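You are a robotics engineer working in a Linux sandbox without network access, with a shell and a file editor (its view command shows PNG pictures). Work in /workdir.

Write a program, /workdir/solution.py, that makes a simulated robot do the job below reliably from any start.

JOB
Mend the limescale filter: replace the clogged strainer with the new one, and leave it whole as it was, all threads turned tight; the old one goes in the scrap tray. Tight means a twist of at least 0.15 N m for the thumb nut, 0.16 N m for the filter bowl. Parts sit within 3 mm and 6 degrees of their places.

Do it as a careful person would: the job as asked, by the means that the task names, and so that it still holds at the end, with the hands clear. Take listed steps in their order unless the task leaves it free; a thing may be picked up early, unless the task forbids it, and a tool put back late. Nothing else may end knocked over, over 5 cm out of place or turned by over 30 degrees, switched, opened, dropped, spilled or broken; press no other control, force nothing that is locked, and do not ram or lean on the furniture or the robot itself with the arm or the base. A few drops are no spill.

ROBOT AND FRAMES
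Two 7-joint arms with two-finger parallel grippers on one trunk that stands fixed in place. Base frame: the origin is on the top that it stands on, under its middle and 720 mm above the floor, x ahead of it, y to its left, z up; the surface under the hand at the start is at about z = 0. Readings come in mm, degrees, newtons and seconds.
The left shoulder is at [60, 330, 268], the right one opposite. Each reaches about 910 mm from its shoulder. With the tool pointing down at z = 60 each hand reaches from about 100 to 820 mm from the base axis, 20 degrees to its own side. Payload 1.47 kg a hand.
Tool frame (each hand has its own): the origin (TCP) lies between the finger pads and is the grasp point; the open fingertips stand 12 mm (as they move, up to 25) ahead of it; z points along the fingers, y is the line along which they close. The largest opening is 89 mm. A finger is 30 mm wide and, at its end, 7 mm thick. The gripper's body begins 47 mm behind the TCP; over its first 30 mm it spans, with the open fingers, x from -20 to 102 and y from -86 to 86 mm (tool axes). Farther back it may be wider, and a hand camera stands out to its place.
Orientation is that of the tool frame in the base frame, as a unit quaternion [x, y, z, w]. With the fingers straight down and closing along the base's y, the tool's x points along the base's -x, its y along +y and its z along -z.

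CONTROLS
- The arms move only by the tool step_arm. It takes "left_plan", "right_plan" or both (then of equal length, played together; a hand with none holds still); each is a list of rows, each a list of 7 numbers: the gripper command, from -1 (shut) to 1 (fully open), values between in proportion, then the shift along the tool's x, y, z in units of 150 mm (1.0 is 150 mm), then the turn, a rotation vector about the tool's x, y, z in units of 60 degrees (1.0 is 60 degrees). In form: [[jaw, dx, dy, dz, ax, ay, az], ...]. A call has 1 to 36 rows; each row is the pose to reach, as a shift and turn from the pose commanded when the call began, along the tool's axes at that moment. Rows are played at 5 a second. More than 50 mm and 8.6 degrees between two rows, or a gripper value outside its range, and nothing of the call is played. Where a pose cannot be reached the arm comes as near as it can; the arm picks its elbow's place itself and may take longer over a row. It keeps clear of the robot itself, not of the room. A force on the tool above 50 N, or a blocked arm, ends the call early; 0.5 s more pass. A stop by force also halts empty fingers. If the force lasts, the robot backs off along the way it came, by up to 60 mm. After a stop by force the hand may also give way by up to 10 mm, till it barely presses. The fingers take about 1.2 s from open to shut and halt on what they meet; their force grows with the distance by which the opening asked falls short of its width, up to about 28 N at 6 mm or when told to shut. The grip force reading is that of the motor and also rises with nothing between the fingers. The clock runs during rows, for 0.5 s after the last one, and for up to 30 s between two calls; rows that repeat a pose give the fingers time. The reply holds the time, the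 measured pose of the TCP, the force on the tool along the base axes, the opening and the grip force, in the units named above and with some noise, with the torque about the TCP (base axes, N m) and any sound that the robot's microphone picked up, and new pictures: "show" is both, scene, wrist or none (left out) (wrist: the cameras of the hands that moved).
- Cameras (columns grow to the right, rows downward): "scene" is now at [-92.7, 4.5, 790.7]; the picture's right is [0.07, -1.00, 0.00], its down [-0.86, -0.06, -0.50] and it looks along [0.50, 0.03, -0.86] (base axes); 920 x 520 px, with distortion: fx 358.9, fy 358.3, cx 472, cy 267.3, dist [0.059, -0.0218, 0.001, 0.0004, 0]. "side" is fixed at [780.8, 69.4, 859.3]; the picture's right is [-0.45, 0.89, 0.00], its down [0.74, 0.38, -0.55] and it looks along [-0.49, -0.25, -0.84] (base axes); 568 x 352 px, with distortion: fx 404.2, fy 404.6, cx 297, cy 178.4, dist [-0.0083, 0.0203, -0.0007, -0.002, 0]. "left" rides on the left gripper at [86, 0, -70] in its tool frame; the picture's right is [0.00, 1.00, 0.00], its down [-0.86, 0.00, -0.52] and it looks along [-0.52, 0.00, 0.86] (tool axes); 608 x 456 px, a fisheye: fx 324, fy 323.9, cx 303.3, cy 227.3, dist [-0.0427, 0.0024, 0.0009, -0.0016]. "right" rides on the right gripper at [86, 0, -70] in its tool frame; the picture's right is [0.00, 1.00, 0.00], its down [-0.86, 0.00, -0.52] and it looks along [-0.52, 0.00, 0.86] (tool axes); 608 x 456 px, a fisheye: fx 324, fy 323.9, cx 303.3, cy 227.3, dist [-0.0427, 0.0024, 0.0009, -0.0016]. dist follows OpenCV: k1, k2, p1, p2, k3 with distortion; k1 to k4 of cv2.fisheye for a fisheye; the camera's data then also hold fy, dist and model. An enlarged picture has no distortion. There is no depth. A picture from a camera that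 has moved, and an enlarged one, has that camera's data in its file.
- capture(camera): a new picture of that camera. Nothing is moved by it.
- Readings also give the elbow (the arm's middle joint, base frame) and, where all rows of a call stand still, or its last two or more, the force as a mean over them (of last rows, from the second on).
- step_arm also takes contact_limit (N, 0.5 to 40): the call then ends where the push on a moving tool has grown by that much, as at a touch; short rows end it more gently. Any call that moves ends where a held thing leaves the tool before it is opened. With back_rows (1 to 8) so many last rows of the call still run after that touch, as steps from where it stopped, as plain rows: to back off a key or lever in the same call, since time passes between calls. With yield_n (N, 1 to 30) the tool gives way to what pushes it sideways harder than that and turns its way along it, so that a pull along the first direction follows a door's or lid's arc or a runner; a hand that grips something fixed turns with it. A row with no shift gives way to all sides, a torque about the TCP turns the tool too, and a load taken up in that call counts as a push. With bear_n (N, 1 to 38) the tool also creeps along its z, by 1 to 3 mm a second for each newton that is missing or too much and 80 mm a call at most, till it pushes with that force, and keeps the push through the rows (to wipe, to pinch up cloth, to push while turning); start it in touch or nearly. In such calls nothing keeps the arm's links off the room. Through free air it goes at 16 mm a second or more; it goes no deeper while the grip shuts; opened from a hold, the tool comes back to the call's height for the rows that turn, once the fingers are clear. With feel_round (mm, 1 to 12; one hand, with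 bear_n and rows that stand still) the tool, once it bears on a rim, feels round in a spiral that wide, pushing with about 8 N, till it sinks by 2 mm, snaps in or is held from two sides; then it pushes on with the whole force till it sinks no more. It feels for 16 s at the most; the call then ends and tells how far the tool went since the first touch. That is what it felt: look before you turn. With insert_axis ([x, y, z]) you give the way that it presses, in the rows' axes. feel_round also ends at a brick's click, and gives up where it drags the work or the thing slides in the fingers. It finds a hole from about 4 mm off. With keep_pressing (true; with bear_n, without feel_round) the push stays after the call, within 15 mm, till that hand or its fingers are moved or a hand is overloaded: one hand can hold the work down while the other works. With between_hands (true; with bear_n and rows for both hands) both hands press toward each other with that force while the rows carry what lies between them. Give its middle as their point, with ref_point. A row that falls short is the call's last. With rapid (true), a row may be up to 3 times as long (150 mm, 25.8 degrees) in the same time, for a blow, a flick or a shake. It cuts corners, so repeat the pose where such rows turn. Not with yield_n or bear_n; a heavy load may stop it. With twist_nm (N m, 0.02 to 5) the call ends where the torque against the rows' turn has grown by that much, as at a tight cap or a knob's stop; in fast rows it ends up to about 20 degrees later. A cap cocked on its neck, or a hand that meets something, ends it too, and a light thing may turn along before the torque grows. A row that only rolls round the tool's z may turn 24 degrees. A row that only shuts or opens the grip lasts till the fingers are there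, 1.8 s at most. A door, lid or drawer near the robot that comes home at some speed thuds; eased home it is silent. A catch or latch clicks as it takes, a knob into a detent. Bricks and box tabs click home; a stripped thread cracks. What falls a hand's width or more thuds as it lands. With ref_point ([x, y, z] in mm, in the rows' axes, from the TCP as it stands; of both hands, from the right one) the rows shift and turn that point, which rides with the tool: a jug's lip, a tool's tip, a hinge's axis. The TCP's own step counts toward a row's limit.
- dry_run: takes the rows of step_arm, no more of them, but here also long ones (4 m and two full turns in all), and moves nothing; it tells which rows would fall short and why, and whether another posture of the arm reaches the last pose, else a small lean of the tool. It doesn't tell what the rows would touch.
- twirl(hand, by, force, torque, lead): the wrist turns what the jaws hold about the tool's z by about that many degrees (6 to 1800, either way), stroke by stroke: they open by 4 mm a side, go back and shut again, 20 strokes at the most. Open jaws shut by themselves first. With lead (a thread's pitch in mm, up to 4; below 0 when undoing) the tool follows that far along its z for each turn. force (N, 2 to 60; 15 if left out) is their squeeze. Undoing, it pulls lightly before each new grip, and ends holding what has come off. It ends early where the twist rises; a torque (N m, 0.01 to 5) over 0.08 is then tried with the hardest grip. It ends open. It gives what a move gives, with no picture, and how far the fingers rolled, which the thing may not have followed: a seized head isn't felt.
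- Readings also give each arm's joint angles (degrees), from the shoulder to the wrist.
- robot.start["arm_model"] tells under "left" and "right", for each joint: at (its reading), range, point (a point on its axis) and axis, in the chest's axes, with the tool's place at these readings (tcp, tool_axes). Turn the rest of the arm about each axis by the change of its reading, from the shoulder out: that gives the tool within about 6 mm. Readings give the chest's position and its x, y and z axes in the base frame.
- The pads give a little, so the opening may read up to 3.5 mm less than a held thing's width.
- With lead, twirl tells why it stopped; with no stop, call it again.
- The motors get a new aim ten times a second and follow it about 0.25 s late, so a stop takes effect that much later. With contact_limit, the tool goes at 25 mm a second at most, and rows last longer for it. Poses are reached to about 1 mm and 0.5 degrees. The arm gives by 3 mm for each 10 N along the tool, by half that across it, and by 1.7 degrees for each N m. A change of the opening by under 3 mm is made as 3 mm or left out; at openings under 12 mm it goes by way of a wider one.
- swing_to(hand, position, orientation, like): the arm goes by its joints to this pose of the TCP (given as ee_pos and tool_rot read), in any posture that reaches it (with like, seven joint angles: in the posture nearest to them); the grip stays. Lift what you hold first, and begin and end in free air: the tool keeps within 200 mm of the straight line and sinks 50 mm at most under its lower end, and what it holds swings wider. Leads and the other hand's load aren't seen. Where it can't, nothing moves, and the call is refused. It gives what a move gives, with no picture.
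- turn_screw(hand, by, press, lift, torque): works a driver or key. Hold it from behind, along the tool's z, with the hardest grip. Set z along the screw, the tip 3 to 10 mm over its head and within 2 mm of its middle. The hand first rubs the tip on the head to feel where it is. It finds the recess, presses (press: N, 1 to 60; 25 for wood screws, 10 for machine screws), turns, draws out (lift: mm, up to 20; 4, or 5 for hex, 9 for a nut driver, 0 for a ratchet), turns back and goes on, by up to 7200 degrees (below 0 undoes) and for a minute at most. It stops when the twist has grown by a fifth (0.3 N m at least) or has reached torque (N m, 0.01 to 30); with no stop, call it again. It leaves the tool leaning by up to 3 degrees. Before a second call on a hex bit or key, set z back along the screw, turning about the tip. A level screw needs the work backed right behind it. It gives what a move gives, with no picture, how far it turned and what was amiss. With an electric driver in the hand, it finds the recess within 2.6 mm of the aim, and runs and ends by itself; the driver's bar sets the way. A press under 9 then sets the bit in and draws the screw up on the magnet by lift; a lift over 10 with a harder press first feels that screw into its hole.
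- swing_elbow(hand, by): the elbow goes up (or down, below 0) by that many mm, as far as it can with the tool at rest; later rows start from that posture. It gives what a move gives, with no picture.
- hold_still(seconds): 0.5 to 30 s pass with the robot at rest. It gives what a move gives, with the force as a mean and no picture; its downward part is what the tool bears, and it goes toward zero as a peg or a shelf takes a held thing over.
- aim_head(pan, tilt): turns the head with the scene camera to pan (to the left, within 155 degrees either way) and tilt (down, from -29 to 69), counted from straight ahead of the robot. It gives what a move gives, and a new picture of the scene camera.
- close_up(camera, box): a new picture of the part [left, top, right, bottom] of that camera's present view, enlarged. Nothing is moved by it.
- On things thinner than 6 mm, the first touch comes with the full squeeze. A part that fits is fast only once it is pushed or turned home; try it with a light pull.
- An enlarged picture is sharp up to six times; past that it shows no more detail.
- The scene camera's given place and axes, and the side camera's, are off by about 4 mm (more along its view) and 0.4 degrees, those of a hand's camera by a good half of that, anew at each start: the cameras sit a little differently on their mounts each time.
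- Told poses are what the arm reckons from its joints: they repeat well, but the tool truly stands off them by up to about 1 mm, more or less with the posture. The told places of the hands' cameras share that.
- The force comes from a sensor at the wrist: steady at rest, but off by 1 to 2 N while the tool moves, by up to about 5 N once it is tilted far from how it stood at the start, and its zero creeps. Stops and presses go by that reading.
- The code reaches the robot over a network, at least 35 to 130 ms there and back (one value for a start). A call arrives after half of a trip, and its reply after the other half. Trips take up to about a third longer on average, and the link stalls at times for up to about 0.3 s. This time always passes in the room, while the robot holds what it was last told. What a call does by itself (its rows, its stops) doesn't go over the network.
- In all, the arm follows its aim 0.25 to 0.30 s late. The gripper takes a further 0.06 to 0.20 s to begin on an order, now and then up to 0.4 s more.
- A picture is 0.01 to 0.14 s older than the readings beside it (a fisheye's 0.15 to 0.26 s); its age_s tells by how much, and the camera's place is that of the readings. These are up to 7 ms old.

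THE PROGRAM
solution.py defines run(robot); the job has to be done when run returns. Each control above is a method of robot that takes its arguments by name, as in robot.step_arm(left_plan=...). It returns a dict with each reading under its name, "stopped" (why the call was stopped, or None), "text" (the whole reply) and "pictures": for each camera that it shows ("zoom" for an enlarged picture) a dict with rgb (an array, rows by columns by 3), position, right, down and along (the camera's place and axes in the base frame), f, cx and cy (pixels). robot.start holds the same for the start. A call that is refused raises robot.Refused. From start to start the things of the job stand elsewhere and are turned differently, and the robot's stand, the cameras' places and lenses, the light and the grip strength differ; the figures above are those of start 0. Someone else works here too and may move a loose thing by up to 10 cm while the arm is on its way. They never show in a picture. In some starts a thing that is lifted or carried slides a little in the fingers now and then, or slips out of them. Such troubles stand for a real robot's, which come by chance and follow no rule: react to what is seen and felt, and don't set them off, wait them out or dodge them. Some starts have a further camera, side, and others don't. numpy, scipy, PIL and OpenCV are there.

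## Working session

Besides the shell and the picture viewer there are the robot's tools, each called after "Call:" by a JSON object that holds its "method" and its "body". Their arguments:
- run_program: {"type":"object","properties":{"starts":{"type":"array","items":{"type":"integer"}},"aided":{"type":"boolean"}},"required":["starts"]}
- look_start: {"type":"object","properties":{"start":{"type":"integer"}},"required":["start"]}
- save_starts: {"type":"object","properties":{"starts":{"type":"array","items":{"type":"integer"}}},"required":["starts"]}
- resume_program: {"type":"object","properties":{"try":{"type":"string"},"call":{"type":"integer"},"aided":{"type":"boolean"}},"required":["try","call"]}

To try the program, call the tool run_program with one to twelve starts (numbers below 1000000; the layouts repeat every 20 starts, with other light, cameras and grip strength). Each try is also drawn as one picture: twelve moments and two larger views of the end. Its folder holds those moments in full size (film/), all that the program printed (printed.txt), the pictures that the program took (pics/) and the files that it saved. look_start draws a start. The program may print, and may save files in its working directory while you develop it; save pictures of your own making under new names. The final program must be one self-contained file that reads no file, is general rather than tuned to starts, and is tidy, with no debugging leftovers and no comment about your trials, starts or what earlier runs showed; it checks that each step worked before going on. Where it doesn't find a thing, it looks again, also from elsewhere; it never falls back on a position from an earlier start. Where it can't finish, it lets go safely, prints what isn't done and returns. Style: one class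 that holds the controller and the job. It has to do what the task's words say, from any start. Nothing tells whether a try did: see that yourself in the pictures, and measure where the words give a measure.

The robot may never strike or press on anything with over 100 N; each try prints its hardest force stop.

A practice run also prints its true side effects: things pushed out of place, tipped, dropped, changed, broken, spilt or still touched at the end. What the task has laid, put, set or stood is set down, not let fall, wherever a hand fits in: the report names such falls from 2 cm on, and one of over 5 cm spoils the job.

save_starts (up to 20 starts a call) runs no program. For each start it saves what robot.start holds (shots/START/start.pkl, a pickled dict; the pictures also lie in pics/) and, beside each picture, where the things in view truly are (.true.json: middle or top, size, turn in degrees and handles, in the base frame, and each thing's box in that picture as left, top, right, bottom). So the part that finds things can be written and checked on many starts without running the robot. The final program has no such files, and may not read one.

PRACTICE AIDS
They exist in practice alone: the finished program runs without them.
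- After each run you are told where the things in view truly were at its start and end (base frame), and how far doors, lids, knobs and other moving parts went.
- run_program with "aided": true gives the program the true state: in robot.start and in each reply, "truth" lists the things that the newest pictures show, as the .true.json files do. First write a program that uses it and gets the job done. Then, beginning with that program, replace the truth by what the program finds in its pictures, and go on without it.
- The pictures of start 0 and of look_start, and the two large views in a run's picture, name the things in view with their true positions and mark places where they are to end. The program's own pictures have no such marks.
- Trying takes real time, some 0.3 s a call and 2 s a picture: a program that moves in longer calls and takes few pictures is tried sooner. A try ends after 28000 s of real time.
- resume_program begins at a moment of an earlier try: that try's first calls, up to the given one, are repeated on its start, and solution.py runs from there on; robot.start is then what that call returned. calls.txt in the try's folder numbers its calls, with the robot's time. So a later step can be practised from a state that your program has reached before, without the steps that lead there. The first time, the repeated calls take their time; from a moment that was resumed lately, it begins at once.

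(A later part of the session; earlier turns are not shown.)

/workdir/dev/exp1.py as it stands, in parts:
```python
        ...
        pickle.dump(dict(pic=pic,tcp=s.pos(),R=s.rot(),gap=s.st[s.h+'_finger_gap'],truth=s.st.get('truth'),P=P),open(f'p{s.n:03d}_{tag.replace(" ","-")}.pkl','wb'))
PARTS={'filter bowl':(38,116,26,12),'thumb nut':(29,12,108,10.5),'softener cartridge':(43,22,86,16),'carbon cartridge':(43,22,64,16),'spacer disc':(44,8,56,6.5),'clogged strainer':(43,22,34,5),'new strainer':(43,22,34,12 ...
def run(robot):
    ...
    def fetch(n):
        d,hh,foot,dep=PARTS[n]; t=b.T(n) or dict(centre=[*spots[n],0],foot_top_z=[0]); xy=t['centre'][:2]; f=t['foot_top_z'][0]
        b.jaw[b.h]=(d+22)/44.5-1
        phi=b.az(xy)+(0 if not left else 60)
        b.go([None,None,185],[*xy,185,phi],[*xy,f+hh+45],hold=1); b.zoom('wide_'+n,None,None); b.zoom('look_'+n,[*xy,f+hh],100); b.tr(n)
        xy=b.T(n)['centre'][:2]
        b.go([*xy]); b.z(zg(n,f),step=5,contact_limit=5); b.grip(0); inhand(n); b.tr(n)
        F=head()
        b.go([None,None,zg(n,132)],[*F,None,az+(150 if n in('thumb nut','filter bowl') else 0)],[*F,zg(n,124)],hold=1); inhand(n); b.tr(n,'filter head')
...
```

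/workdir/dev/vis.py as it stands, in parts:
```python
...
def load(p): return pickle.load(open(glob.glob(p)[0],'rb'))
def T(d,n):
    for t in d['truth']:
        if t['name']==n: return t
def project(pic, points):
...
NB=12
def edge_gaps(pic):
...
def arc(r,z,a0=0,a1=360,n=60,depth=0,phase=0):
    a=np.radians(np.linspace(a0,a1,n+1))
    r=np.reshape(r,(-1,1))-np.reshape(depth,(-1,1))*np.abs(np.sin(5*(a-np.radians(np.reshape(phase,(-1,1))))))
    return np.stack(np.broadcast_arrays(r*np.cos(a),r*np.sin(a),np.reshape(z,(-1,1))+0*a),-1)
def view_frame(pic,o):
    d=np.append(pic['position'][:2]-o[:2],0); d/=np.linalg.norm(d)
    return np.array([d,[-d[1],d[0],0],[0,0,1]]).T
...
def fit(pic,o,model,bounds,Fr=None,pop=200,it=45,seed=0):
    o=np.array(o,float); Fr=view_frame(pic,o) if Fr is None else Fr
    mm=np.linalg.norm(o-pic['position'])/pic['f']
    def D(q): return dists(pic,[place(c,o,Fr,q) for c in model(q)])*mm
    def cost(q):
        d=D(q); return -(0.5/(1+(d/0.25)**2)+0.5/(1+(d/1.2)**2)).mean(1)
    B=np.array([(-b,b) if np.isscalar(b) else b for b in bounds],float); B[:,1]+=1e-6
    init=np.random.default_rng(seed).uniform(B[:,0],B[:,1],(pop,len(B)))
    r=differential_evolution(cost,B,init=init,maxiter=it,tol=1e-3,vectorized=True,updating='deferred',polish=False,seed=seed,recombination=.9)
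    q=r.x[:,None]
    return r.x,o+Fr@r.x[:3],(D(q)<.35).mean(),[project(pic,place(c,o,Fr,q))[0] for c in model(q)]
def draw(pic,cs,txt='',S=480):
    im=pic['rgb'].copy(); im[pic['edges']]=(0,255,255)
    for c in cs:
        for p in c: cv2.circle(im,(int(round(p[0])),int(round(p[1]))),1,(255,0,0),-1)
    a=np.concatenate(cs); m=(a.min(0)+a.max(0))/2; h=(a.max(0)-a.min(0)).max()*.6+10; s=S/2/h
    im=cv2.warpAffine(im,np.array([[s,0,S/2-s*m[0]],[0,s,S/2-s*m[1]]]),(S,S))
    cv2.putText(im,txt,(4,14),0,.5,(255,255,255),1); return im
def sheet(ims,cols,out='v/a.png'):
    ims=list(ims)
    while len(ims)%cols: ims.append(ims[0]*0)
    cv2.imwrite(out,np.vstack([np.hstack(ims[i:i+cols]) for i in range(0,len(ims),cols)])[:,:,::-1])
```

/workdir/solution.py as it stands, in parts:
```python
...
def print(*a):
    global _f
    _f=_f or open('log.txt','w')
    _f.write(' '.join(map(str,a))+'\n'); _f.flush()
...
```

View /workdir/v/a.png

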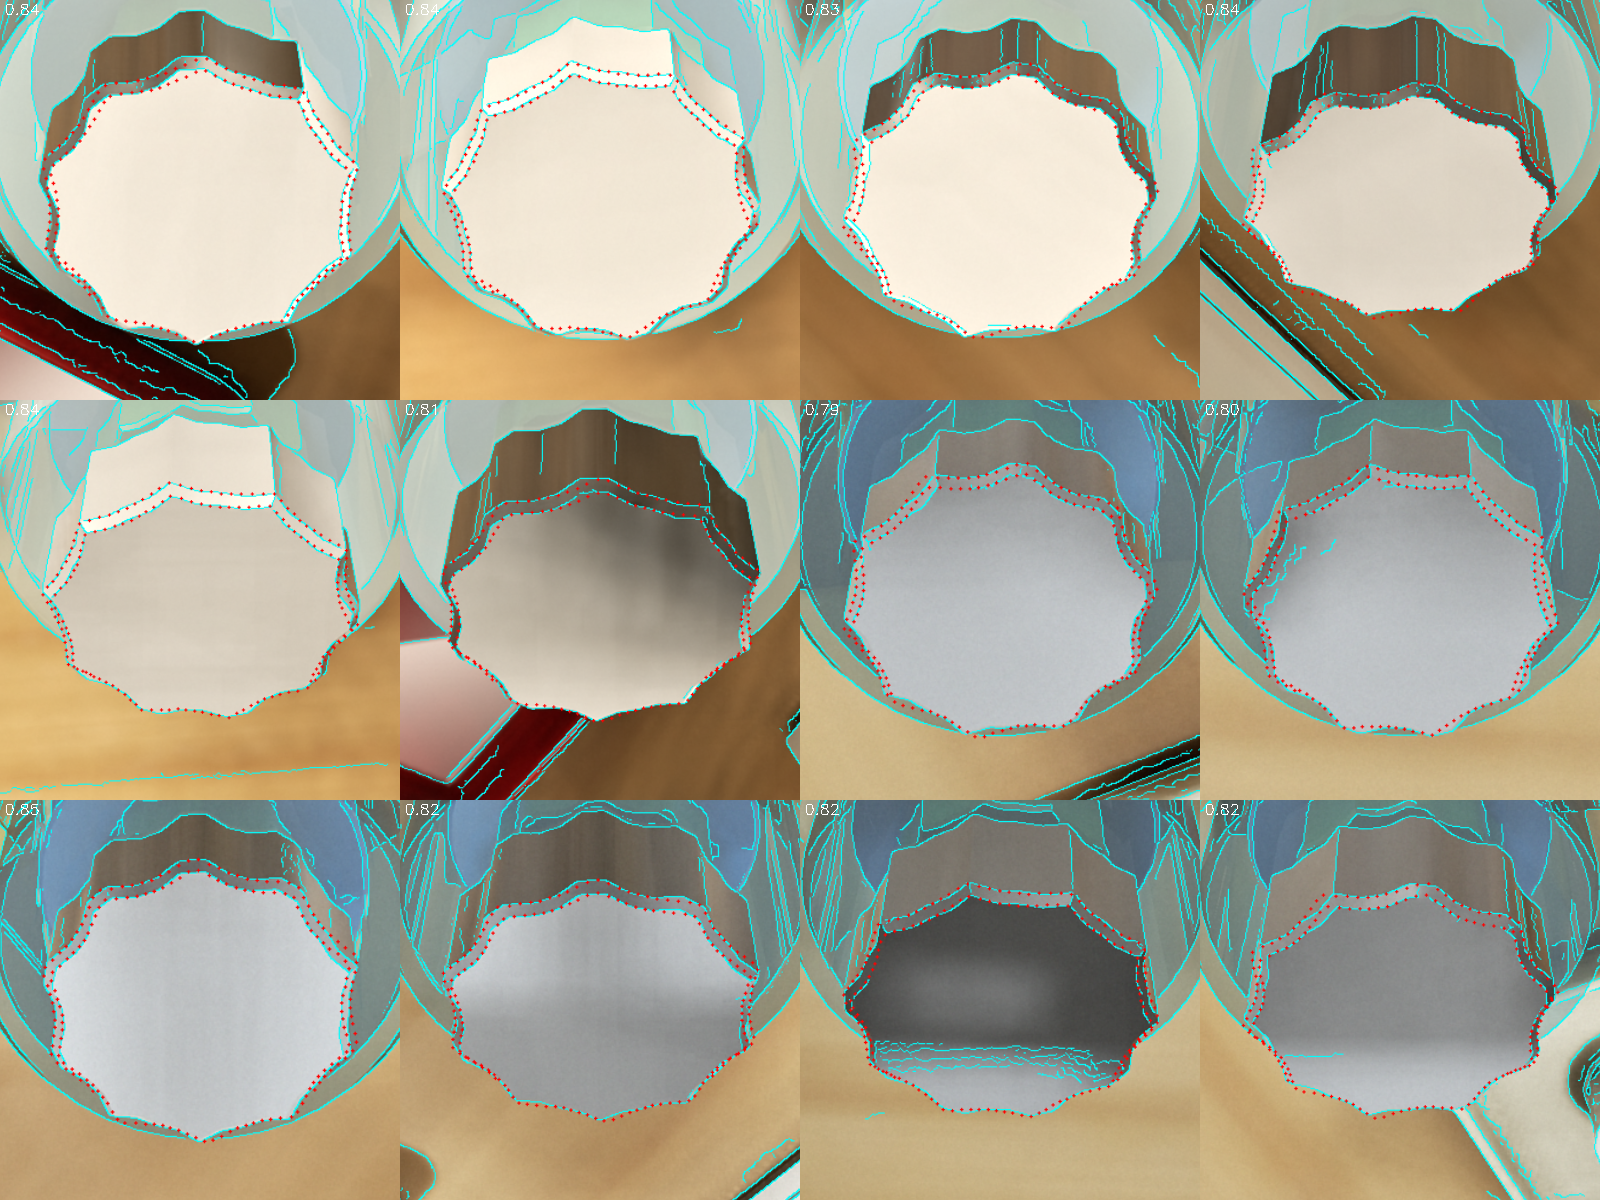

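```bash
cd /workdir && cat >> dev/vis.py <<'E'
def corrected(pic,R,m):
    W=R@Rot.from_rotvec(m[3:6],degrees=True).as_matrix()@R.T
    p=dict(pic); p['position']=pic['position']+R@m[:3]
    for k in('right','down','along'): p[k]=W@pic[k]
    return p
def calibrate(views,z,F):
    def res(u):
        e=[(project(corrected(p,R,u),[*u[6:],z])-project(p,P))*np.linalg.norm(P-p['position'])/p['f']/0.15 for p,R,P in views]
        return np.concatenate(e+[u[:3]/3,u[3:6]/.25])
    r=least_squares(res,[0]*6+list(F),loss='soft_l1',f_scale=2)
    return r.x,r.fun[:-6].reshape(-1,2)*.15
E
cat > /tmp/t2.py <<'E'
import sys,time; sys.path.insert(0,'dev')
from vis import *
np.set_printoptions(precision=2,suppress=True,linewidth=200)
cal={}
for run in sorted(glob.glob('runs/00[67]_start*')):
  V=[];D=[];zs=[]
  for f in sorted(glob.glob(f'{run}/p*cal*')):
    d=load(f); o=[*T(d,'filter bowl')['centre'][:2],142]
    model=lambda q:[arc(17.25,0,n=100,depth=1.6,phase=q[4]),arc(18.2,-.95,-130,130,n=72,depth=1.6,phase=q[4])]
    q,p,sc,cs=fit(d['pic'],o,model,[8,8,7,0,20],pop=200,it=60)
    V.append((d['pic'],d['R'],p)); zs.append(q[2]); D.append(sc)
  u,e=calibrate(V,142,o[:2]); cal[run]=u
  print(run[5:],u[:6],u[6:]-o[:2],'res',np.abs(e).max(0),'zs',np.array(zs)-u[2],'sc %.2f'%min(D))
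pickle.dump(cal,open('dev/cal.pkl','wb'))
E
python3 /tmp/t2.py
```

```text
006_start0 [-1.1   0.33 -4.48  0.04 -0.01  0.  ] [-0.31  0.13] res [0.19 0.04] zs [-2.31 -0.85 -1.14 -1.1 ] sc 0.76
006_start8 [ 1.57  1.41  2.54  0.08  0.03 -0.01] [0.09 0.11] res [0.08 0.08] zs [0.63 0.35 0.75 0.9 ] sc 0.79
007_start1 [-4.35  1.86  4.49 -0.14 -0.13 -0.02] [-0.15 -0.79] res [0.25 0.23] zs [ 0.16 -0.43 -0.68  0.21  0.51  0.4 ] sc 0.75
007_start10 [ 2.88  1.94 -4.56 -0.17  0.1  -0.01] [-0.33 -0.12] res [0.33 0.38] zs [ 1.32 -0.17  1.67  0.64  0.47  0.66] sc 0.77
007_start12 [-1.54 -2.07  2.22  0.   -0.07  0.02] [-0.04  0.06] res [0.1  0.21] zs [ 0.56 -1.02 -0.46  0.55 -0.5   0.29] sc 0.77
007_start13 [ 1.94  0.58  0.93 -0.45  0.05 -0.01] [ 0.73 -0.44] res [0.23 0.14] zs [ 0.41  0.25  0.15  1.11  0.05 -0.58] sc 0.73
007_start15 [-2.06 -0.23 -0.63  0.18 -0.06  0.01] [-0.11  0.45] res [0.17 0.18] zs [0.96 1.5  0.76 1.01 0.91 0.85] sc 0.71
007_start16 [ 0.39  1.38  1.66  0.06  0.   -0.01] [-0.49  0.28] res [0.13 0.2 ] zs [ 0.07 -0.74  0.88 -0.72 -0.88 -0.12] sc 0.74
007_start17 [ 0.11  1.76 -1.72 -0.22  0.01 -0.01] [-0.7   0.77] res [0.19 0.23] zs [-0.11 -1.57 -0.54 -0.32 -1.1  -0.01] sc 0.71
007_start19 [ 0.51 -0.21  1.71 -0.15  0.01  0.  ] [ 0.31 -0.26] res [0.16 0.17] zs [ 0.61  0.1  -1.05 -0.97 -0.51 -0.12] sc 0.63
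007_start2 [-1.82  1.05  0.75  0.03 -0.05 -0.01] [ 0.63 -0.17] res [0.13 0.16] zs [-1.17 -2.18  0.08 -0.47 -1.36 -0.51] sc 0.80
007_start3 [ 0.07  1.71  0.44 -0.12 -0.01 -0.01] [-0.03  0.37] res [0.17 0.16] zs [ 0.21 -0.31  1.45 -0.45 -0.27 -0.43] sc 0.69
007_start7 [-3.58  0.26  4.29 -0.35 -0.14 -0.  ] [0.45 0.17] res [0.23 0.13] zs [-0.21 -1.59  0.07 -0.42 -0.88 -0.15] sc 0.77
007_start9 [-0.61  2.6   1.12 -0.09 -0.05 -0.03] [ 0.2  -0.32] res [0.16 0.3 ] zs [-1.08 -0.96 -1.21 -0.44 -1.4  -2.  ] sc 0.74
```

```bash
cd /workdir && cat > /tmp/t3.py <<'E'
import sys,time; sys.path.insert(0,'dev')
from vis import *
np.set_printoptions(precision=2,suppress=True,linewidth=200)
cal=pickle.load(open('dev/cal.pkl','rb'))
ims=[]
for n in('softener cartridge','carbon cartridge','spacer disc','new strainer','clogged strainer','thumb nut'):
 for run in sorted(glob.glob('runs/006_start*')):
  for f in sorted(glob.glob(f'{run}/p*[dk]_{n.replace(" ","-")}*')):
    d=load(f); t=T(d,n)
    if t is None or t['foot_top_z'][1]>122 or np.linalg.norm(np.array(t['centre'][:2])-d['tcp'][:2])>10: continue
    pic=corrected(d['pic'],d['R'],cal[run]); o=[*t['centre'][:2],t['foot_top_z'][1]]
    if n=='thumb nut':
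        model=lambda q:[arc(q[5]-q[6],0,n=100,depth=q[8],phase=q[4]),arc(q[5],-q[6],-130,130,n=72,depth=q[8],phase=q[4]),arc(q[7],0,n=24)]
        B=[3,3,0,0,20,(13,16),(.3,1.3),(3.5,5.5),(.8,1.8)]
    else:
        model=lambda q:[arc(q[5]-q[6],0,n=60),arc(q[5],-q[6],-120,120,n=40),arc(q[7]+q[8],0,n=24),arc(q[7],-q[8],60,300,n=16)]
        B=[3,3,0,0,0,(19.5,23),(.3,1.3),(4.8,6.3),(.3,1.3)]
    q,p,sc,cs=fit(pic,o,model,B,pop=300,it=100)
    print(f[5:],q,'%.2f'%sc)
    if run[-1]=='0': ims.append(draw(pic,cs,'%.2f'%sc,320))
sheet(ims,5)
E
python3 /tmp/t3.py
```

```text
006_start0/p107_held_softener-cartridge.pkl [-0.14  0.83  0.    0.    0.   21.36  0.64  5.56  0.61] 0.83
006_start0/p199_look_softener-cartridge.pkl [-0.56  0.56  0.    0.    0.   21.37  0.59  5.52  0.62] 0.97
006_start0/p203_held_softener-cartridge.pkl [ 0.53  0.62  0.    0.    0.   21.29  0.63  5.53  0.58] 0.88
006_start8/p107_held_softener-cartridge.pkl [-0.08 -0.64  0.    0.    0.   21.81  0.62  5.69  0.66] 0.81
006_start8/p200_look_softener-cartridge.pkl [-0.56 -0.2   0.    0.    0.   21.9   0.67  5.56  0.69] 0.92
006_start8/p204_held_softener-cartridge.pkl [-0.03  0.08  0.    0.    0.   21.91  0.69  5.68  0.67] 0.82
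006_start0/p119_held_carbon-cartridge.pkl [-0.2   0.98  0.    0.    0.   21.37  0.6   6.03  0.3 ] 0.62
006_start0/p185_look_carbon-cartridge.pkl [-0.67  0.34  0.    0.    0.   21.33  0.58  5.53  0.58] 0.92
006_start0/p189_held_carbon-cartridge.pkl [-0.75  0.69  0.    0.    0.   21.41  0.61  5.62  0.53] 0.76
006_start8/p119_held_carbon-cartridge.pkl [ 0.28 -0.43  0.    0.    0.   21.74  0.64  5.24  1.12] 0.61
006_start8/p186_look_carbon-cartridge.pkl [-0.34  0.46  0.    0.    0.   21.79  0.63  5.6   0.63] 0.89
006_start8/p190_held_carbon-cartridge.pkl [-0.15 -0.24  0.    0.    0.   21.81  0.61  5.69  0.54] 0.69
006_start0/p131_held_spacer-disc.pkl [-0.37  0.92  0.    0.    0.   22.07  0.6   5.65  0.55] 0.74
006_start0/p171_look_spacer-disc.pkl [-0.89  1.06  0.    0.    0.   22.33  0.67  5.51  0.6 ] 0.98
006_start0/p175_held_spacer-disc.pkl [-0.64  0.19  0.    0.    0.   22.12  0.63  5.54  0.6 ] 0.94
006_start8/p131_held_spacer-disc.pkl [ 0.04 -0.4   0.    0.    0.   22.45  0.63  5.59  0.72] 0.71
006_start8/p133_held_spacer-disc.pkl [-0.   -0.28  0.    0.    0.   22.48  0.31  6.03  0.31] 0.36
006_start8/p171_look_spacer-disc.pkl [-0.1   0.5   0.    0.    0.   22.59  0.63  5.58  0.65] 0.89
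006_start8/p175_held_spacer-disc.pkl [-0.1  -0.36  0.    0.    0.   22.53  0.63  5.59  0.59] 0.93
006_start0/p157_look_new-strainer.pkl [-0.28  0.88  0.    0.    0.   21.41  0.3   5.4   0.31] 0.92
006_start0/p161_held_new-strainer.pkl [-0.66  0.33  0.    0.    0.   21.39  0.64  5.54  0.57] 0.87
006_start8/p157_look_new-strainer.pkl [ 0.39 -0.36  0.    0.    0.   21.76  0.66  5.5   0.54] 0.89
006_start8/p161_held_new-strainer.pkl [-0.05 -0.54  0.    0.    0.   21.8   0.65  5.88  0.33] 0.61
006_start0/p144_held_clogged-strainer.pkl [-0.06  0.89  0.    0.    0.   21.78  1.06  5.56  0.64] 0.73
006_start8/p144_held_clogged-strainer.pkl [ 0.55 -0.03  0.    0.    0.   22.04  0.91  4.8   0.71] 0.41
006_start8/p146_held_clogged-strainer.pkl [-1.32  0.42  0.    0.    0.   20.78  0.41  6.01  1.23] 0.14
006_start0/p053_held_thumb-nut.pkl [ 0.71 -0.07  0.    0.    7.59 14.04  0.56  4.58  0.91] 0.77
006_start0/p217_held_thumb-nut.pkl [ -0.07   1.29   0.     0.   -12.67  14.22   0.3    4.64   1.27] 0.76
006_start0/p271_held_thumb-nut.pkl [  0.4   -0.89   0.     0.   -13.46  14.18   0.48   4.67   1.01] 0.74
006_start8/p053_held_thumb-nut.pkl [ 0.32 -0.03  0.    0.   11.76 14.52  0.51  4.73  1.11] 0.80
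006_start8/p218_held_thumb-nut.pkl [  0.64   0.3    0.     0.   -12.72  14.88   0.58   4.85   1.4 ] 0.76
006_start8/p277_held_thumb-nut.pkl [ 0.51  0.27  0.    0.   11.38 14.3   0.3   4.71  1.11] 0.81
```

View /workdir/v/a.png

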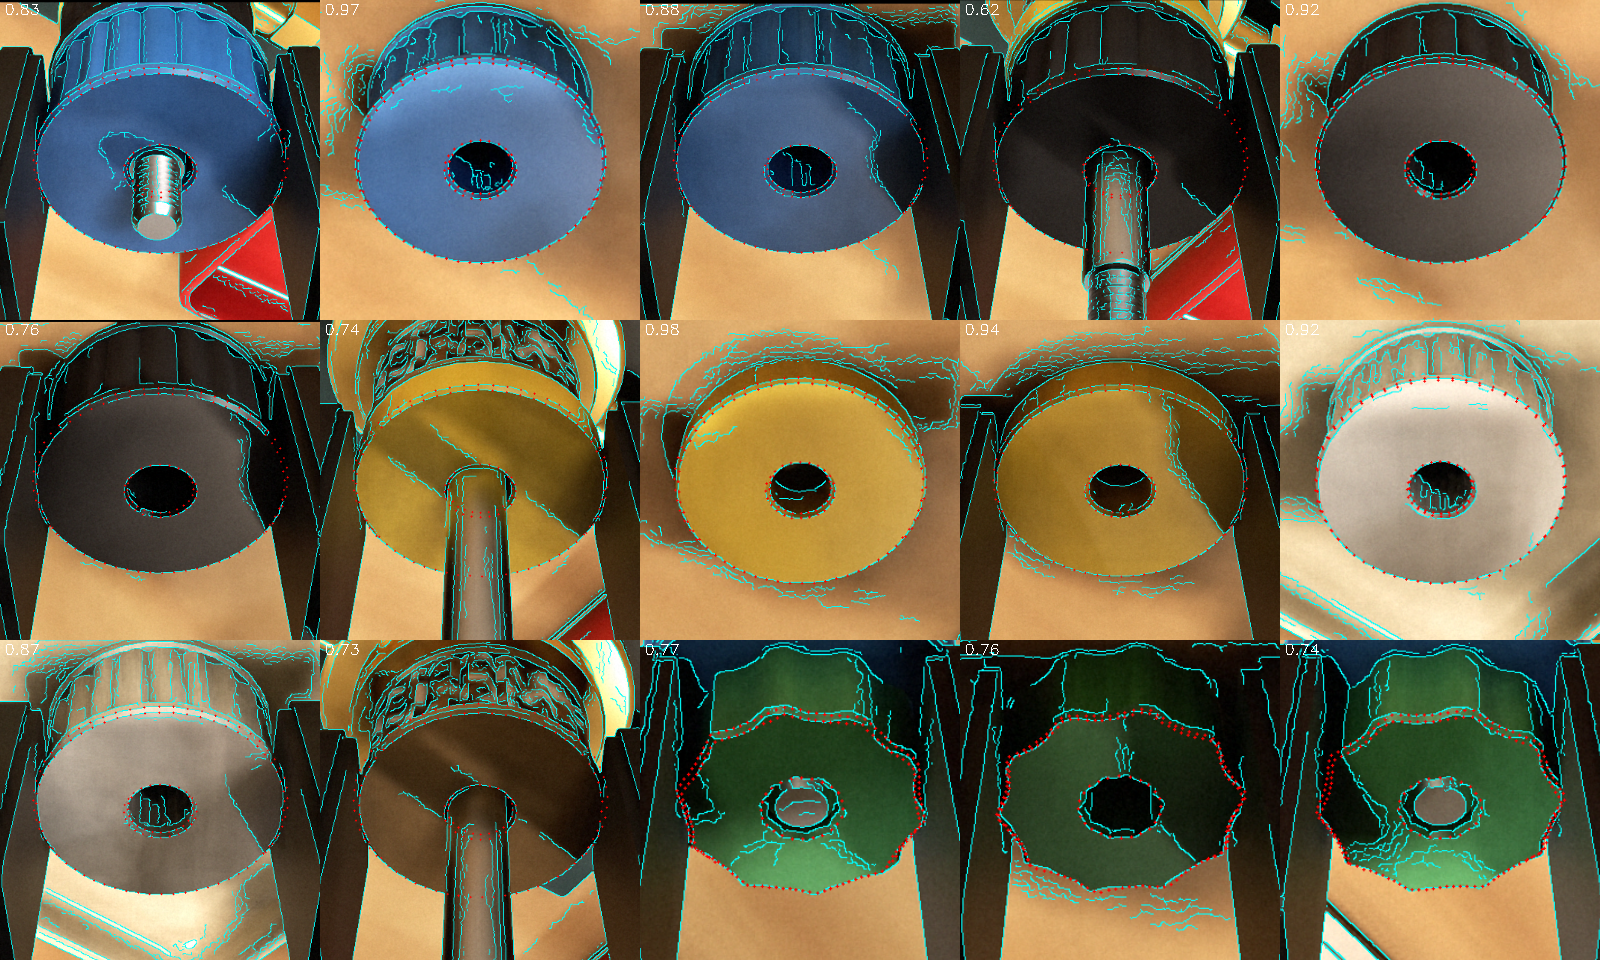

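```bash
cd /workdir && cat > /tmp/t4.py <<'E'
import sys,time; sys.path.insert(0,'dev')
from vis import *
np.set_printoptions(precision=2,suppress=True,linewidth=200)
cal=pickle.load(open('dev/cal.pkl','rb'))
rows=[]
for run,f,n,z,r0 in(('runs/007_start1','p008*','filter bowl',142,14),('runs/007_start10','p008*','filter bowl',142,14),('runs/007_start2','p006*','filter bowl',142,14),('runs/007_start1','p047*','thumb nut',120,11),('runs/007_start10','p047*','thumb nut',120,11)):
    d=load(f'{run}/{f}'); pic=corrected(d['pic'],d['R'],cal[run]); c=cal[run][6:]
    a=np.radians(np.arange(0,360,.2)+T(d,n)['yaw']); r=np.arange(r0,r0+5,.03)[::-1,None]
    P=np.dstack([c[0]+r*np.cos(a),c[1]+r*np.sin(a),z+0*r*a])
    im=cv2.remap(pic['rgb'],project(pic,P).astype(np.float32),None,cv2.INTER_CUBIC)
    im[::4,::50]=(255,0,0); im[::33,::6]=(255,0,0); rows.append(im)
cv2.imwrite('v/a.png',np.vstack(rows)[:,:,::-1])
E
python3 /tmp/t4.py
```

```text
(no output)
```

View /workdir/v/a.png

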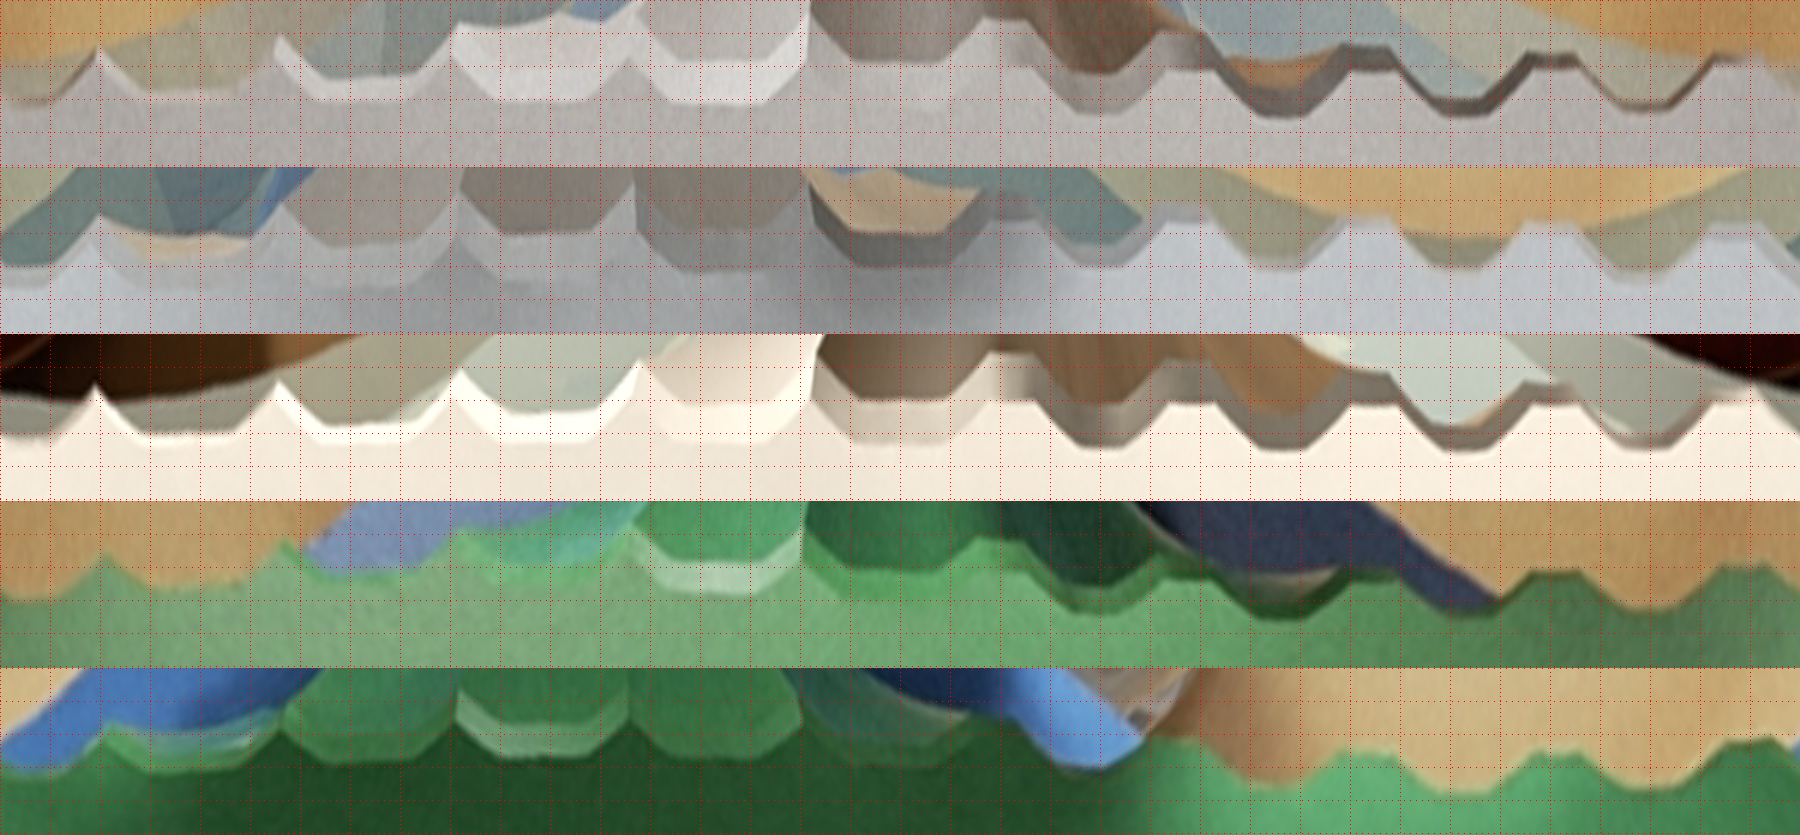

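```bash
cd /workdir && cat >> dev/vis.py <<'E'
def ring(r,z,a0=0,a1=360,n=40):
    a=np.radians(np.linspace(a0,a1,n,endpoint=False)[:,None]+[-1,1]+(a1-a0)/n/2)
    return np.stack([r*np.cos(a),r*np.sin(a),z+0*a],-1)
def lobes(r,z,reach=180):
    a=np.radians(np.arange(-reach,reach,36)[:,None]+[0,9,18]); rr=r*np.array([.92,.92,1])
    v=np.stack([rr*np.cos(a),rr*np.sin(a),z+0*a],-1)
    v=np.stack([v[:,0],(v[:,0]+v[:,1])/2,v[:,1],(v[:,1]+v[:,2])/2,v[:,2]],1)
    return np.stack([v[:,:-1],v[:,1:]],2).reshape(-1,2,3)
def flanks(r,z0,z1,n=8):
    z=np.linspace(z0,z1,n+1); x=r*r/86
    return np.array([[[x,s*np.sqrt(r*r-x*x),z[i+j]] for j in(0,1)] for i in range(n) for s in(1,-1)])
def place2(M,o,Fr,q):
    R=Fr@Rot.from_euler('zy',np.c_[q[4],q[3]],degrees=True).as_matrix()*(1+q[5])[:,None,None]
    return (M.reshape(*M.shape[:-3],-1,3)@R.transpose(0,2,1)+(o+q[:3].T@Fr.T)[:,None]).reshape(q.shape[1],-1,2,3)
def dists2(pic,S):
    G=edge_gaps(pic); uv=project(pic,S); m=np.rint(uv.mean(2)).astype(int); t=uv[:,:,1]-uv[:,:,0]
    b=np.rint(np.arctan2(t[...,1],t[...,0])*NB/np.pi).astype(int)%NB
    ins=(m[...,0]>=0)&(m[...,0]<G.shape[2])&(m[...,1]>=0)&(m[...,1]<G.shape[1])
    return np.where(ins,G[b,m[...,1]*ins,m[...,0]*ins],99)
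def fit2(pic,o,model,bounds,Fr=None,pop=150,it=50,seed=0):
    o=np.array(o,float); Fr=view_frame(pic,o) if Fr is None else Fr
    mm=np.linalg.norm(o-pic['position'])/pic['f']
    def S(q): return place2(np.array([model(u[6:]) for u in q.T]) if callable(model) else model,o,Fr,q)
    def cost(q):
        d=dists2(pic,S(q))*mm; return -(0.5/(1+(d/0.25)**2)+0.5/(1+(d/1.2)**2)).mean(1)
    B=np.array([(-b,b) if np.isscalar(b) else b for b in bounds],float); B[:,1]+=1e-6
    init=np.random.default_rng(seed).uniform(B[:,0],B[:,1],(pop,len(B)))
    r=differential_evolution(cost,B,init=init,maxiter=it,tol=1e-3,vectorized=True,updating='deferred',polish=False,seed=seed,recombination=.9)
    q=r.x[:,None]
    return r.x,o+Fr@r.x[:3],(dists2(pic,S(q))*mm<.35).mean(),[project(pic,S(q))[0].mean(1)]
E
cat > /tmp/t5.py <<'E'
import sys,time; sys.path.insert(0,'dev')
from vis import *
np.set_printoptions(precision=2,suppress=True,linewidth=200)
cal={}
M=np.concatenate([lobes(17.1,0),lobes(18.1,-1,126)])
for run in sorted(glob.glob('runs/00[67]_start*')):
  V=[];D=[];zs=[]
  for f in sorted(glob.glob(f'{run}/p*cal*')):
    d=load(f); o=[*T(d,'filter bowl')['centre'][:2],142]
    t=time.time(); q,p,sc,cs=fit2(d['pic'],o,M,[10,10,0,0,20,.08]); t=time.time()-t
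    V.append((d['pic'],d['R'],p)); zs.append(q[5]); D.append(sc)
  u,e=calibrate(V,142,o[:2]); cal[run]=u
  s=np.array([(1+k)*(1-u[2]/(v[0]['position'][2]-142))-1 for k,v in zip(zs,V)])*100
  d=load(f'{run}/p04[78]_on*'); pic=corrected(d['pic'],d['R'],u)
  q,p,sc,cs=fit2(pic,[*u[6:],120],np.concatenate([lobes(13.8,0),lobes(14.4,-.6,126)]),[3,3,0,0,20,.05])
  q2,p,sc2,cs=fit2(pic,[*u[6:],108],np.concatenate([ring(20.9,0,-130,130),ring(21.5,-.6,-130,130)]),[3,3,0,0,0,.05])
  print(run[9:],'res',np.abs(e).max(0),'size',s,'sc %.2f t %.2f'%(min(D),t),'nut',q[:2],'%.2f %.2f'%(q[5]*100,sc),'soft',q2[:2],'%.2f %.2f'%(q2[5]*100,sc2))
pickle.dump(cal,open('dev/cal.pkl','wb'))
E
python3 /tmp/t5.py
```

```text
start0 res [0.17 0.19] size [0.78 5.05 4.8  5.56] sc 0.66 t 0.31 nut [-0.   -0.17] 1.87 0.65 soft [-0.11 -0.11] 0.33 0.96
start8 res [0.14 0.1 ] size [ 5.29  4.58 -0.04 -0.81] sc 0.65 t 0.27 nut [ 0.15 -0.23] 1.54 0.71 soft [ 0.2  -0.14] -0.52 0.89
start1 res [0.15 0.2 ] size [ 1.55 -0.15  1.1   1.49  1.84  0.86] sc 0.56 t 0.29 nut [-0.06 -0.41] 3.66 0.75 soft [-0.04 -0.48] 1.28 0.96
start10 res [0.36 0.3 ] size [5.74 5.56 5.82 6.23 6.11 5.91] sc 0.65 t 0.41 nut [-0.42  0.02] 2.09 0.65 soft [-0.33  0.08] 0.55 0.82
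start12 res [0.18 0.68] size [5.67 5.42 5.62 5.71 0.53 5.21] sc 0.62 t 0.37 nut [-0.2  -0.06] 1.70 0.62 soft [-0.18 -0.11] 0.18 0.88
start13 res [0.26 0.26] size [6.57 2.2  6.48 6.68 6.57 6.14] sc 0.65 t 0.28 nut [-0.63  0.62] 3.27 0.71 soft [-0.71  0.62] 1.87 0.90
start15 res [0.11 0.21] size [5.89 5.84 5.95 6.82 6.85 6.65] sc 0.63 t 0.31 nut [-0.11 -0.43] -2.82 0.34 soft [-0.47  0.01] 1.23 0.71
start16 res [0.18 0.64] size [ 4.32  4.07  4.11 -1.31 -1.27  2.82] sc 0.62 t 0.43 nut [ 0.4  -0.14] 3.37 0.63 soft [-0.19 -0.09] -1.05 0.84
start17 res [0.25 0.34] size [ 1.17 -0.18  5.31  5.31  0.43  6.01] sc 0.59 t 0.42 nut [ 0.6  -0.19] 4.75 0.65 soft [ 0.21 -0.21] 0.19 0.82
start19 res [0.15 0.18] size [5.13 5.09 5.21 5.23 5.06 4.73] sc 0.65 t 0.41 nut [-0.1   0.06] 4.64 0.65 soft [-0.59  0.07] 0.06 0.93
start2 res [0.18 0.44] size [ 4.77  4.61  4.78  4.12 -0.84  4.7 ] sc 0.60 t 0.41 nut [-0.34  0.24] 1.54 0.68 soft [-0.25  0.18] -0.33 0.90
start3 res [0.17 0.73] size [5.37 4.82 5.13 4.83 4.71 0.43] sc 0.59 t 0.30 nut [ 0.05 -0.12] 4.73 0.54 soft [-0.45 -0.08] -0.05 0.91
start7 res [0.27 0.34] size [ 0.42 -0.28  4.86  2.94 -0.63 -0.89] sc 0.59 t 0.34 nut [ 0.93 -0.04] 4.07 0.57 soft [ 0.26 -0.03] -0.15 0.89
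start9 res [0.21 0.44] size [1.22 5.32 1.1  0.19 4.48 4.18] sc 0.63 t 0.31 nut [0.39 0.86] 4.98 0.65 soft [-0.16  0.99] 0.02 0.90
```

```bash
cd /workdir && sed -i 's/126/108/g' /tmp/t5.py && python3 /tmp/t5.py
cat > /tmp/t6.py <<'E'
import sys,time; sys.path.insert(0,'dev')
from vis import *
np.set_printoptions(precision=2,suppress=True,linewidth=200)
cal=pickle.load(open('dev/cal.pkl','rb'))
ims=[]
for run,f in(('runs/006_start0','p154*'),('runs/006_start0','p168*'),('runs/006_start8','p154*'),('runs/006_start0','p119*'),('runs/006_start8','p119*')):
    d=load(f'{run}/{f}'); u=cal[run]; pic=corrected(d['pic'],d['R'],u)
    model=lambda g:np.concatenate([flanks(g[0],88,g[1]-1),flanks(g[2],g[1]+2,118,4),ring(g[3],120,n=24),ring(g[2],120-g[2]+g[3],-100,100,12),ring(g[0],g[1]-g[4],-80,80,10),ring(g[0]-g[4],g[1],-80,80,10)])
    q,p,sc,cs=fit2(pic,[*u[6:],0],model,[3,3,0,0,0,0,(4.5,5.5),(102,109),(3.6,4.4),(2.7,3.6),(.3,1)],it=80)
    print(f,q[:2],q[6:],sc); ims.append(draw(pic,cs,S=400))
    if f!='p119*':
        model=lambda g:np.concatenate([ring(g[0],26-g[1],-140,140),ring(g[0]-g[1],26,-140,140),ring(g[2],26,-70,70,20),ring(g[2]-g[3],34,-110,110,30)])
        q,p,sc,cs=fit2(pic,[*u[6:],0],model,[3,3,0,0,0,0,(31,36),(.3,2),(24,28),(0,1.5)],it=80)
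        print('   body',q[:2],q[6:],sc); ims.append(draw(pic,cs,S=400))
sheet(ims,4)
E
python3 /tmp/t6.py
```

```text
start0 res [0.18 0.04] size [-0.71  0.17 -1.28 -0.63] sc 0.94 t 0.25 nut [ 0.27 -0.19] 0.37 0.95 soft [ 0.15 -0.19] -0.76 0.96
start8 res [0.09 0.08] size [0.58 0.63 0.99 1.19] sc 0.94 t 0.28 nut [ 0.57 -0.17] 1.65 0.98 soft [ 0.59 -0.2 ] 0.53 0.90
start1 res [0.18 0.21] size [ 1.04 -0.24  0.43  1.33  0.66  0.82] sc 0.89 t 0.28 nut [-0.07 -0.43] 2.55 0.98 soft [ 0.02 -0.49] 1.20 0.95
start10 res [0.31 0.32] size [ 0.36 -0.1   1.25  0.41  0.84  0.37] sc 0.92 t 0.34 nut [ 0.43 -0.02] 0.80 0.89 soft [0.38 0.02] 0.14 0.82
start12 res [0.13 0.18] size [ 0.09 -0.48  0.03  0.36  0.18  0.32] sc 0.97 t 0.38 nut [ 0.44 -0.08] 1.07 0.97 soft [ 0.39 -0.17] -0.11 0.88
start13 res [0.25 0.14] size [-0.16  0.6   0.82  1.    0.2  -0.04] sc 0.91 t 0.26 nut [-0.01  0.48] 1.38 0.97 soft [-0.15  0.47] 1.02 0.90
start15 res [0.14 0.24] size [1.17 0.97 1.01 1.8  1.46 0.62] sc 0.89 t 0.27 nut [ 0.59 -0.34] -0.92 0.36 soft [ 0.21 -0.01] 0.84 0.70
start16 res [0.15 0.16] size [ 0.23 -0.11  0.37 -0.06 -0.1  -0.63] sc 0.92 t 0.27 nut [ 0.25 -0.02] 0.71 0.89 soft [ 0.26 -0.06] -0.32 0.82
start17 res [0.18 0.2 ] size [ 0.08 -0.84 -0.02 -0.57 -0.96 -0.18] sc 0.89 t 0.29 nut [ 0.29 -0.09] 0.52 0.92 soft [ 0.41 -0.04] -0.86 0.84
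start19 res [0.12 0.16] size [ 0.01 -0.33 -0.36 -0.62 -0.74 -0.42] sc 0.83 t 0.27 nut [0.23 0.1 ] 0.68 0.91 soft [0.21 0.13] -0.63 0.90
start2 res [0.13 0.16] size [-0.51 -1.25 -0.34 -0.74 -0.97 -0.43] sc 0.95 t 0.30 nut [0.19 0.27] 0.38 0.95 soft [0.21 0.21] -0.60 0.90
start3 res [0.15 0.19] size [ 0.73 -0.25  0.16 -0.08 -0.28 -0.  ] sc 0.86 t 0.29 nut [ 0.28 -0.12] 0.89 0.83 soft [ 0.25 -0.15] -0.21 0.91
start7 res [0.24 0.1 ] size [-0.34 -0.51 -0.17 -0.33 -0.84 -0.33] sc 0.91 t 0.24 nut [ 0.44 -0.12] 0.92 0.86 soft [ 0.37 -0.18] -0.50 0.89
start9 res [0.13 0.33] size [-0.89 -0.05  0.25 -0.23 -0.53 -1.03] sc 0.88 t 0.33 nut [0.07 0.36] 0.84 0.89 soft [-0.16  0.42] 0.13 0.91
p154* [-0.2   0.11] [  4.98 108.09   3.99   3.     0.35] 0.775
   body [-0.51  0.19] [31.52  0.42 25.48  0.6 ] 0.8076923076923077
p168* [-0.16  0.63] [  4.96 108.55   3.92   2.96   0.31] 0.675
   body [-0.66  0.82] [32.72  1.23 25.21  0.51] 0.8153846153846154
p154* [0.12 0.35] [  5.05 108.03   4.13   3.     0.39] 0.7375
   body [-0.25  0.41] [31.56  0.3  25.68  0.68] 0.8
p119* [0.63 0.51] [  4.78 109.     3.93   2.88   0.59] 0.7
p119* [ 0.49 -0.19] [  4.9  108.84   4.11   2.92   0.57] 0.6
```

View /workdir/v/a.png

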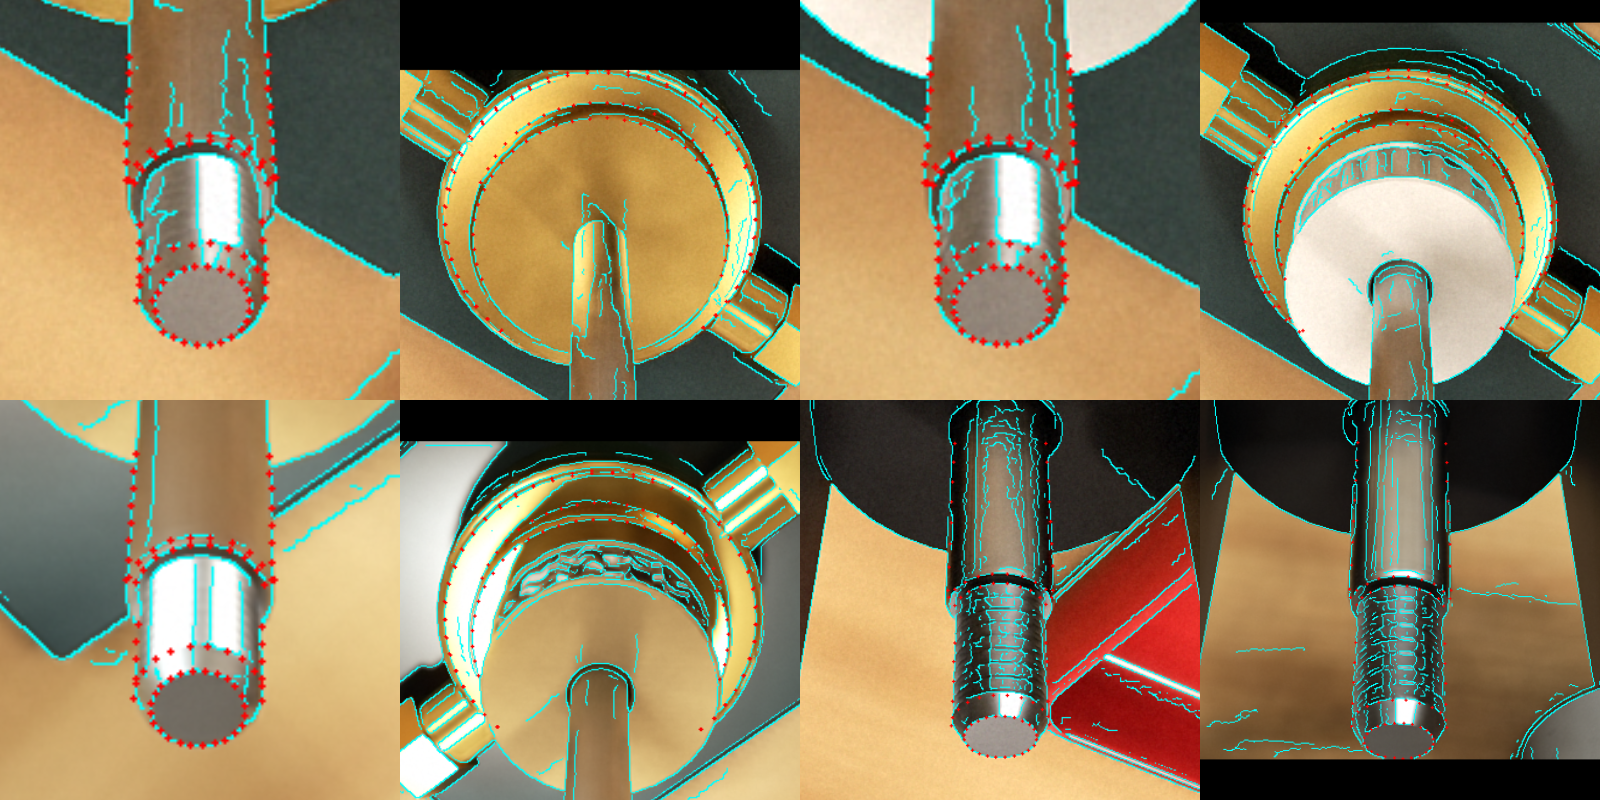

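```bash
cd /workdir && grep -h -o "stopped in row.*" runs/00[2-5]*/printed.txt | sed 's/row [0-9]*//' | cut -c1-260 | sort | uniq -c | sort -rn | head -8; python3 - <<'E'
import re,numpy as np
np.set_printoptions(precision=2,suppress=True,linewidth=200)
for s in(0,8):
    E=[]
    for l in open(f'/workdir/runs/006_start{s}/printed.txt'):
        m=re.match(r'(\d+) (\S+) t .*? e \[(.*?)\] \[(.*?)\]',l)
        if m and m[2]=='grip': E.append([float(x) for x in (m[3]+' '+m[4]).split()])
    E=np.array(E); print(s,len(E))
    for c in np.array_split(E,6): print('  ',c.mean(0),c.std(0)[:3])
E
```

```text
      4 stopped in  (right hand): the force on the tool changed by as much as was asked; the commanded pose now lies on the row's line, as far along as the tool got"]
      4 stopped in  (right hand): the force on the tool changed by as much as was asked; the commanded pose now lies on the row's line, as far along as the tool got
0 64
   [-0.29 -0.31 -0.02 -0.04  0.05 -0.03] [0.28 0.47 0.27]
   [ 0.67 -0.93  0.04 -0.05  0.04 -0.55] [0.71 0.41 0.2 ]
   [ 0.06 -0.18  0.01  0.01  0.05 -0.11] [0.25 0.3  0.26]
   [-0.41 -0.25  0.09 -0.06  0.04 -0.03] [0.3  0.26 0.44]
   [-0.61  0.05  0.03 -0.02 -0.01  0.52] [0.19 0.23 0.22]
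   [-0.68  0.12  0.   -0.09  0.09  0.26] [0.28 0.22 0.24]
8 66
   [ 0.    0.25  0.05  0.08  0.08 -0.14] [0.15 0.31 0.33]
   [ 0.08  0.35 -0.35 -0.07  0.04  0.03] [0.16 0.18 0.47]
   [ 0.04  0.21 -0.01 -0.01  0.04  0.01] [0.36 0.22 0.33]
   [-0.15  0.01  2.29 -0.49 -0.13 -0.03] [0.84 0.56 5.75]
   [-0.09  0.65  0.   -0.54 -0.21 -0.12] [0.2  0.16 0.18]
   [ 0.2   0.57 -0.01 -0.44 -0.06  0.31] [0.32 0.32 0.62]
```

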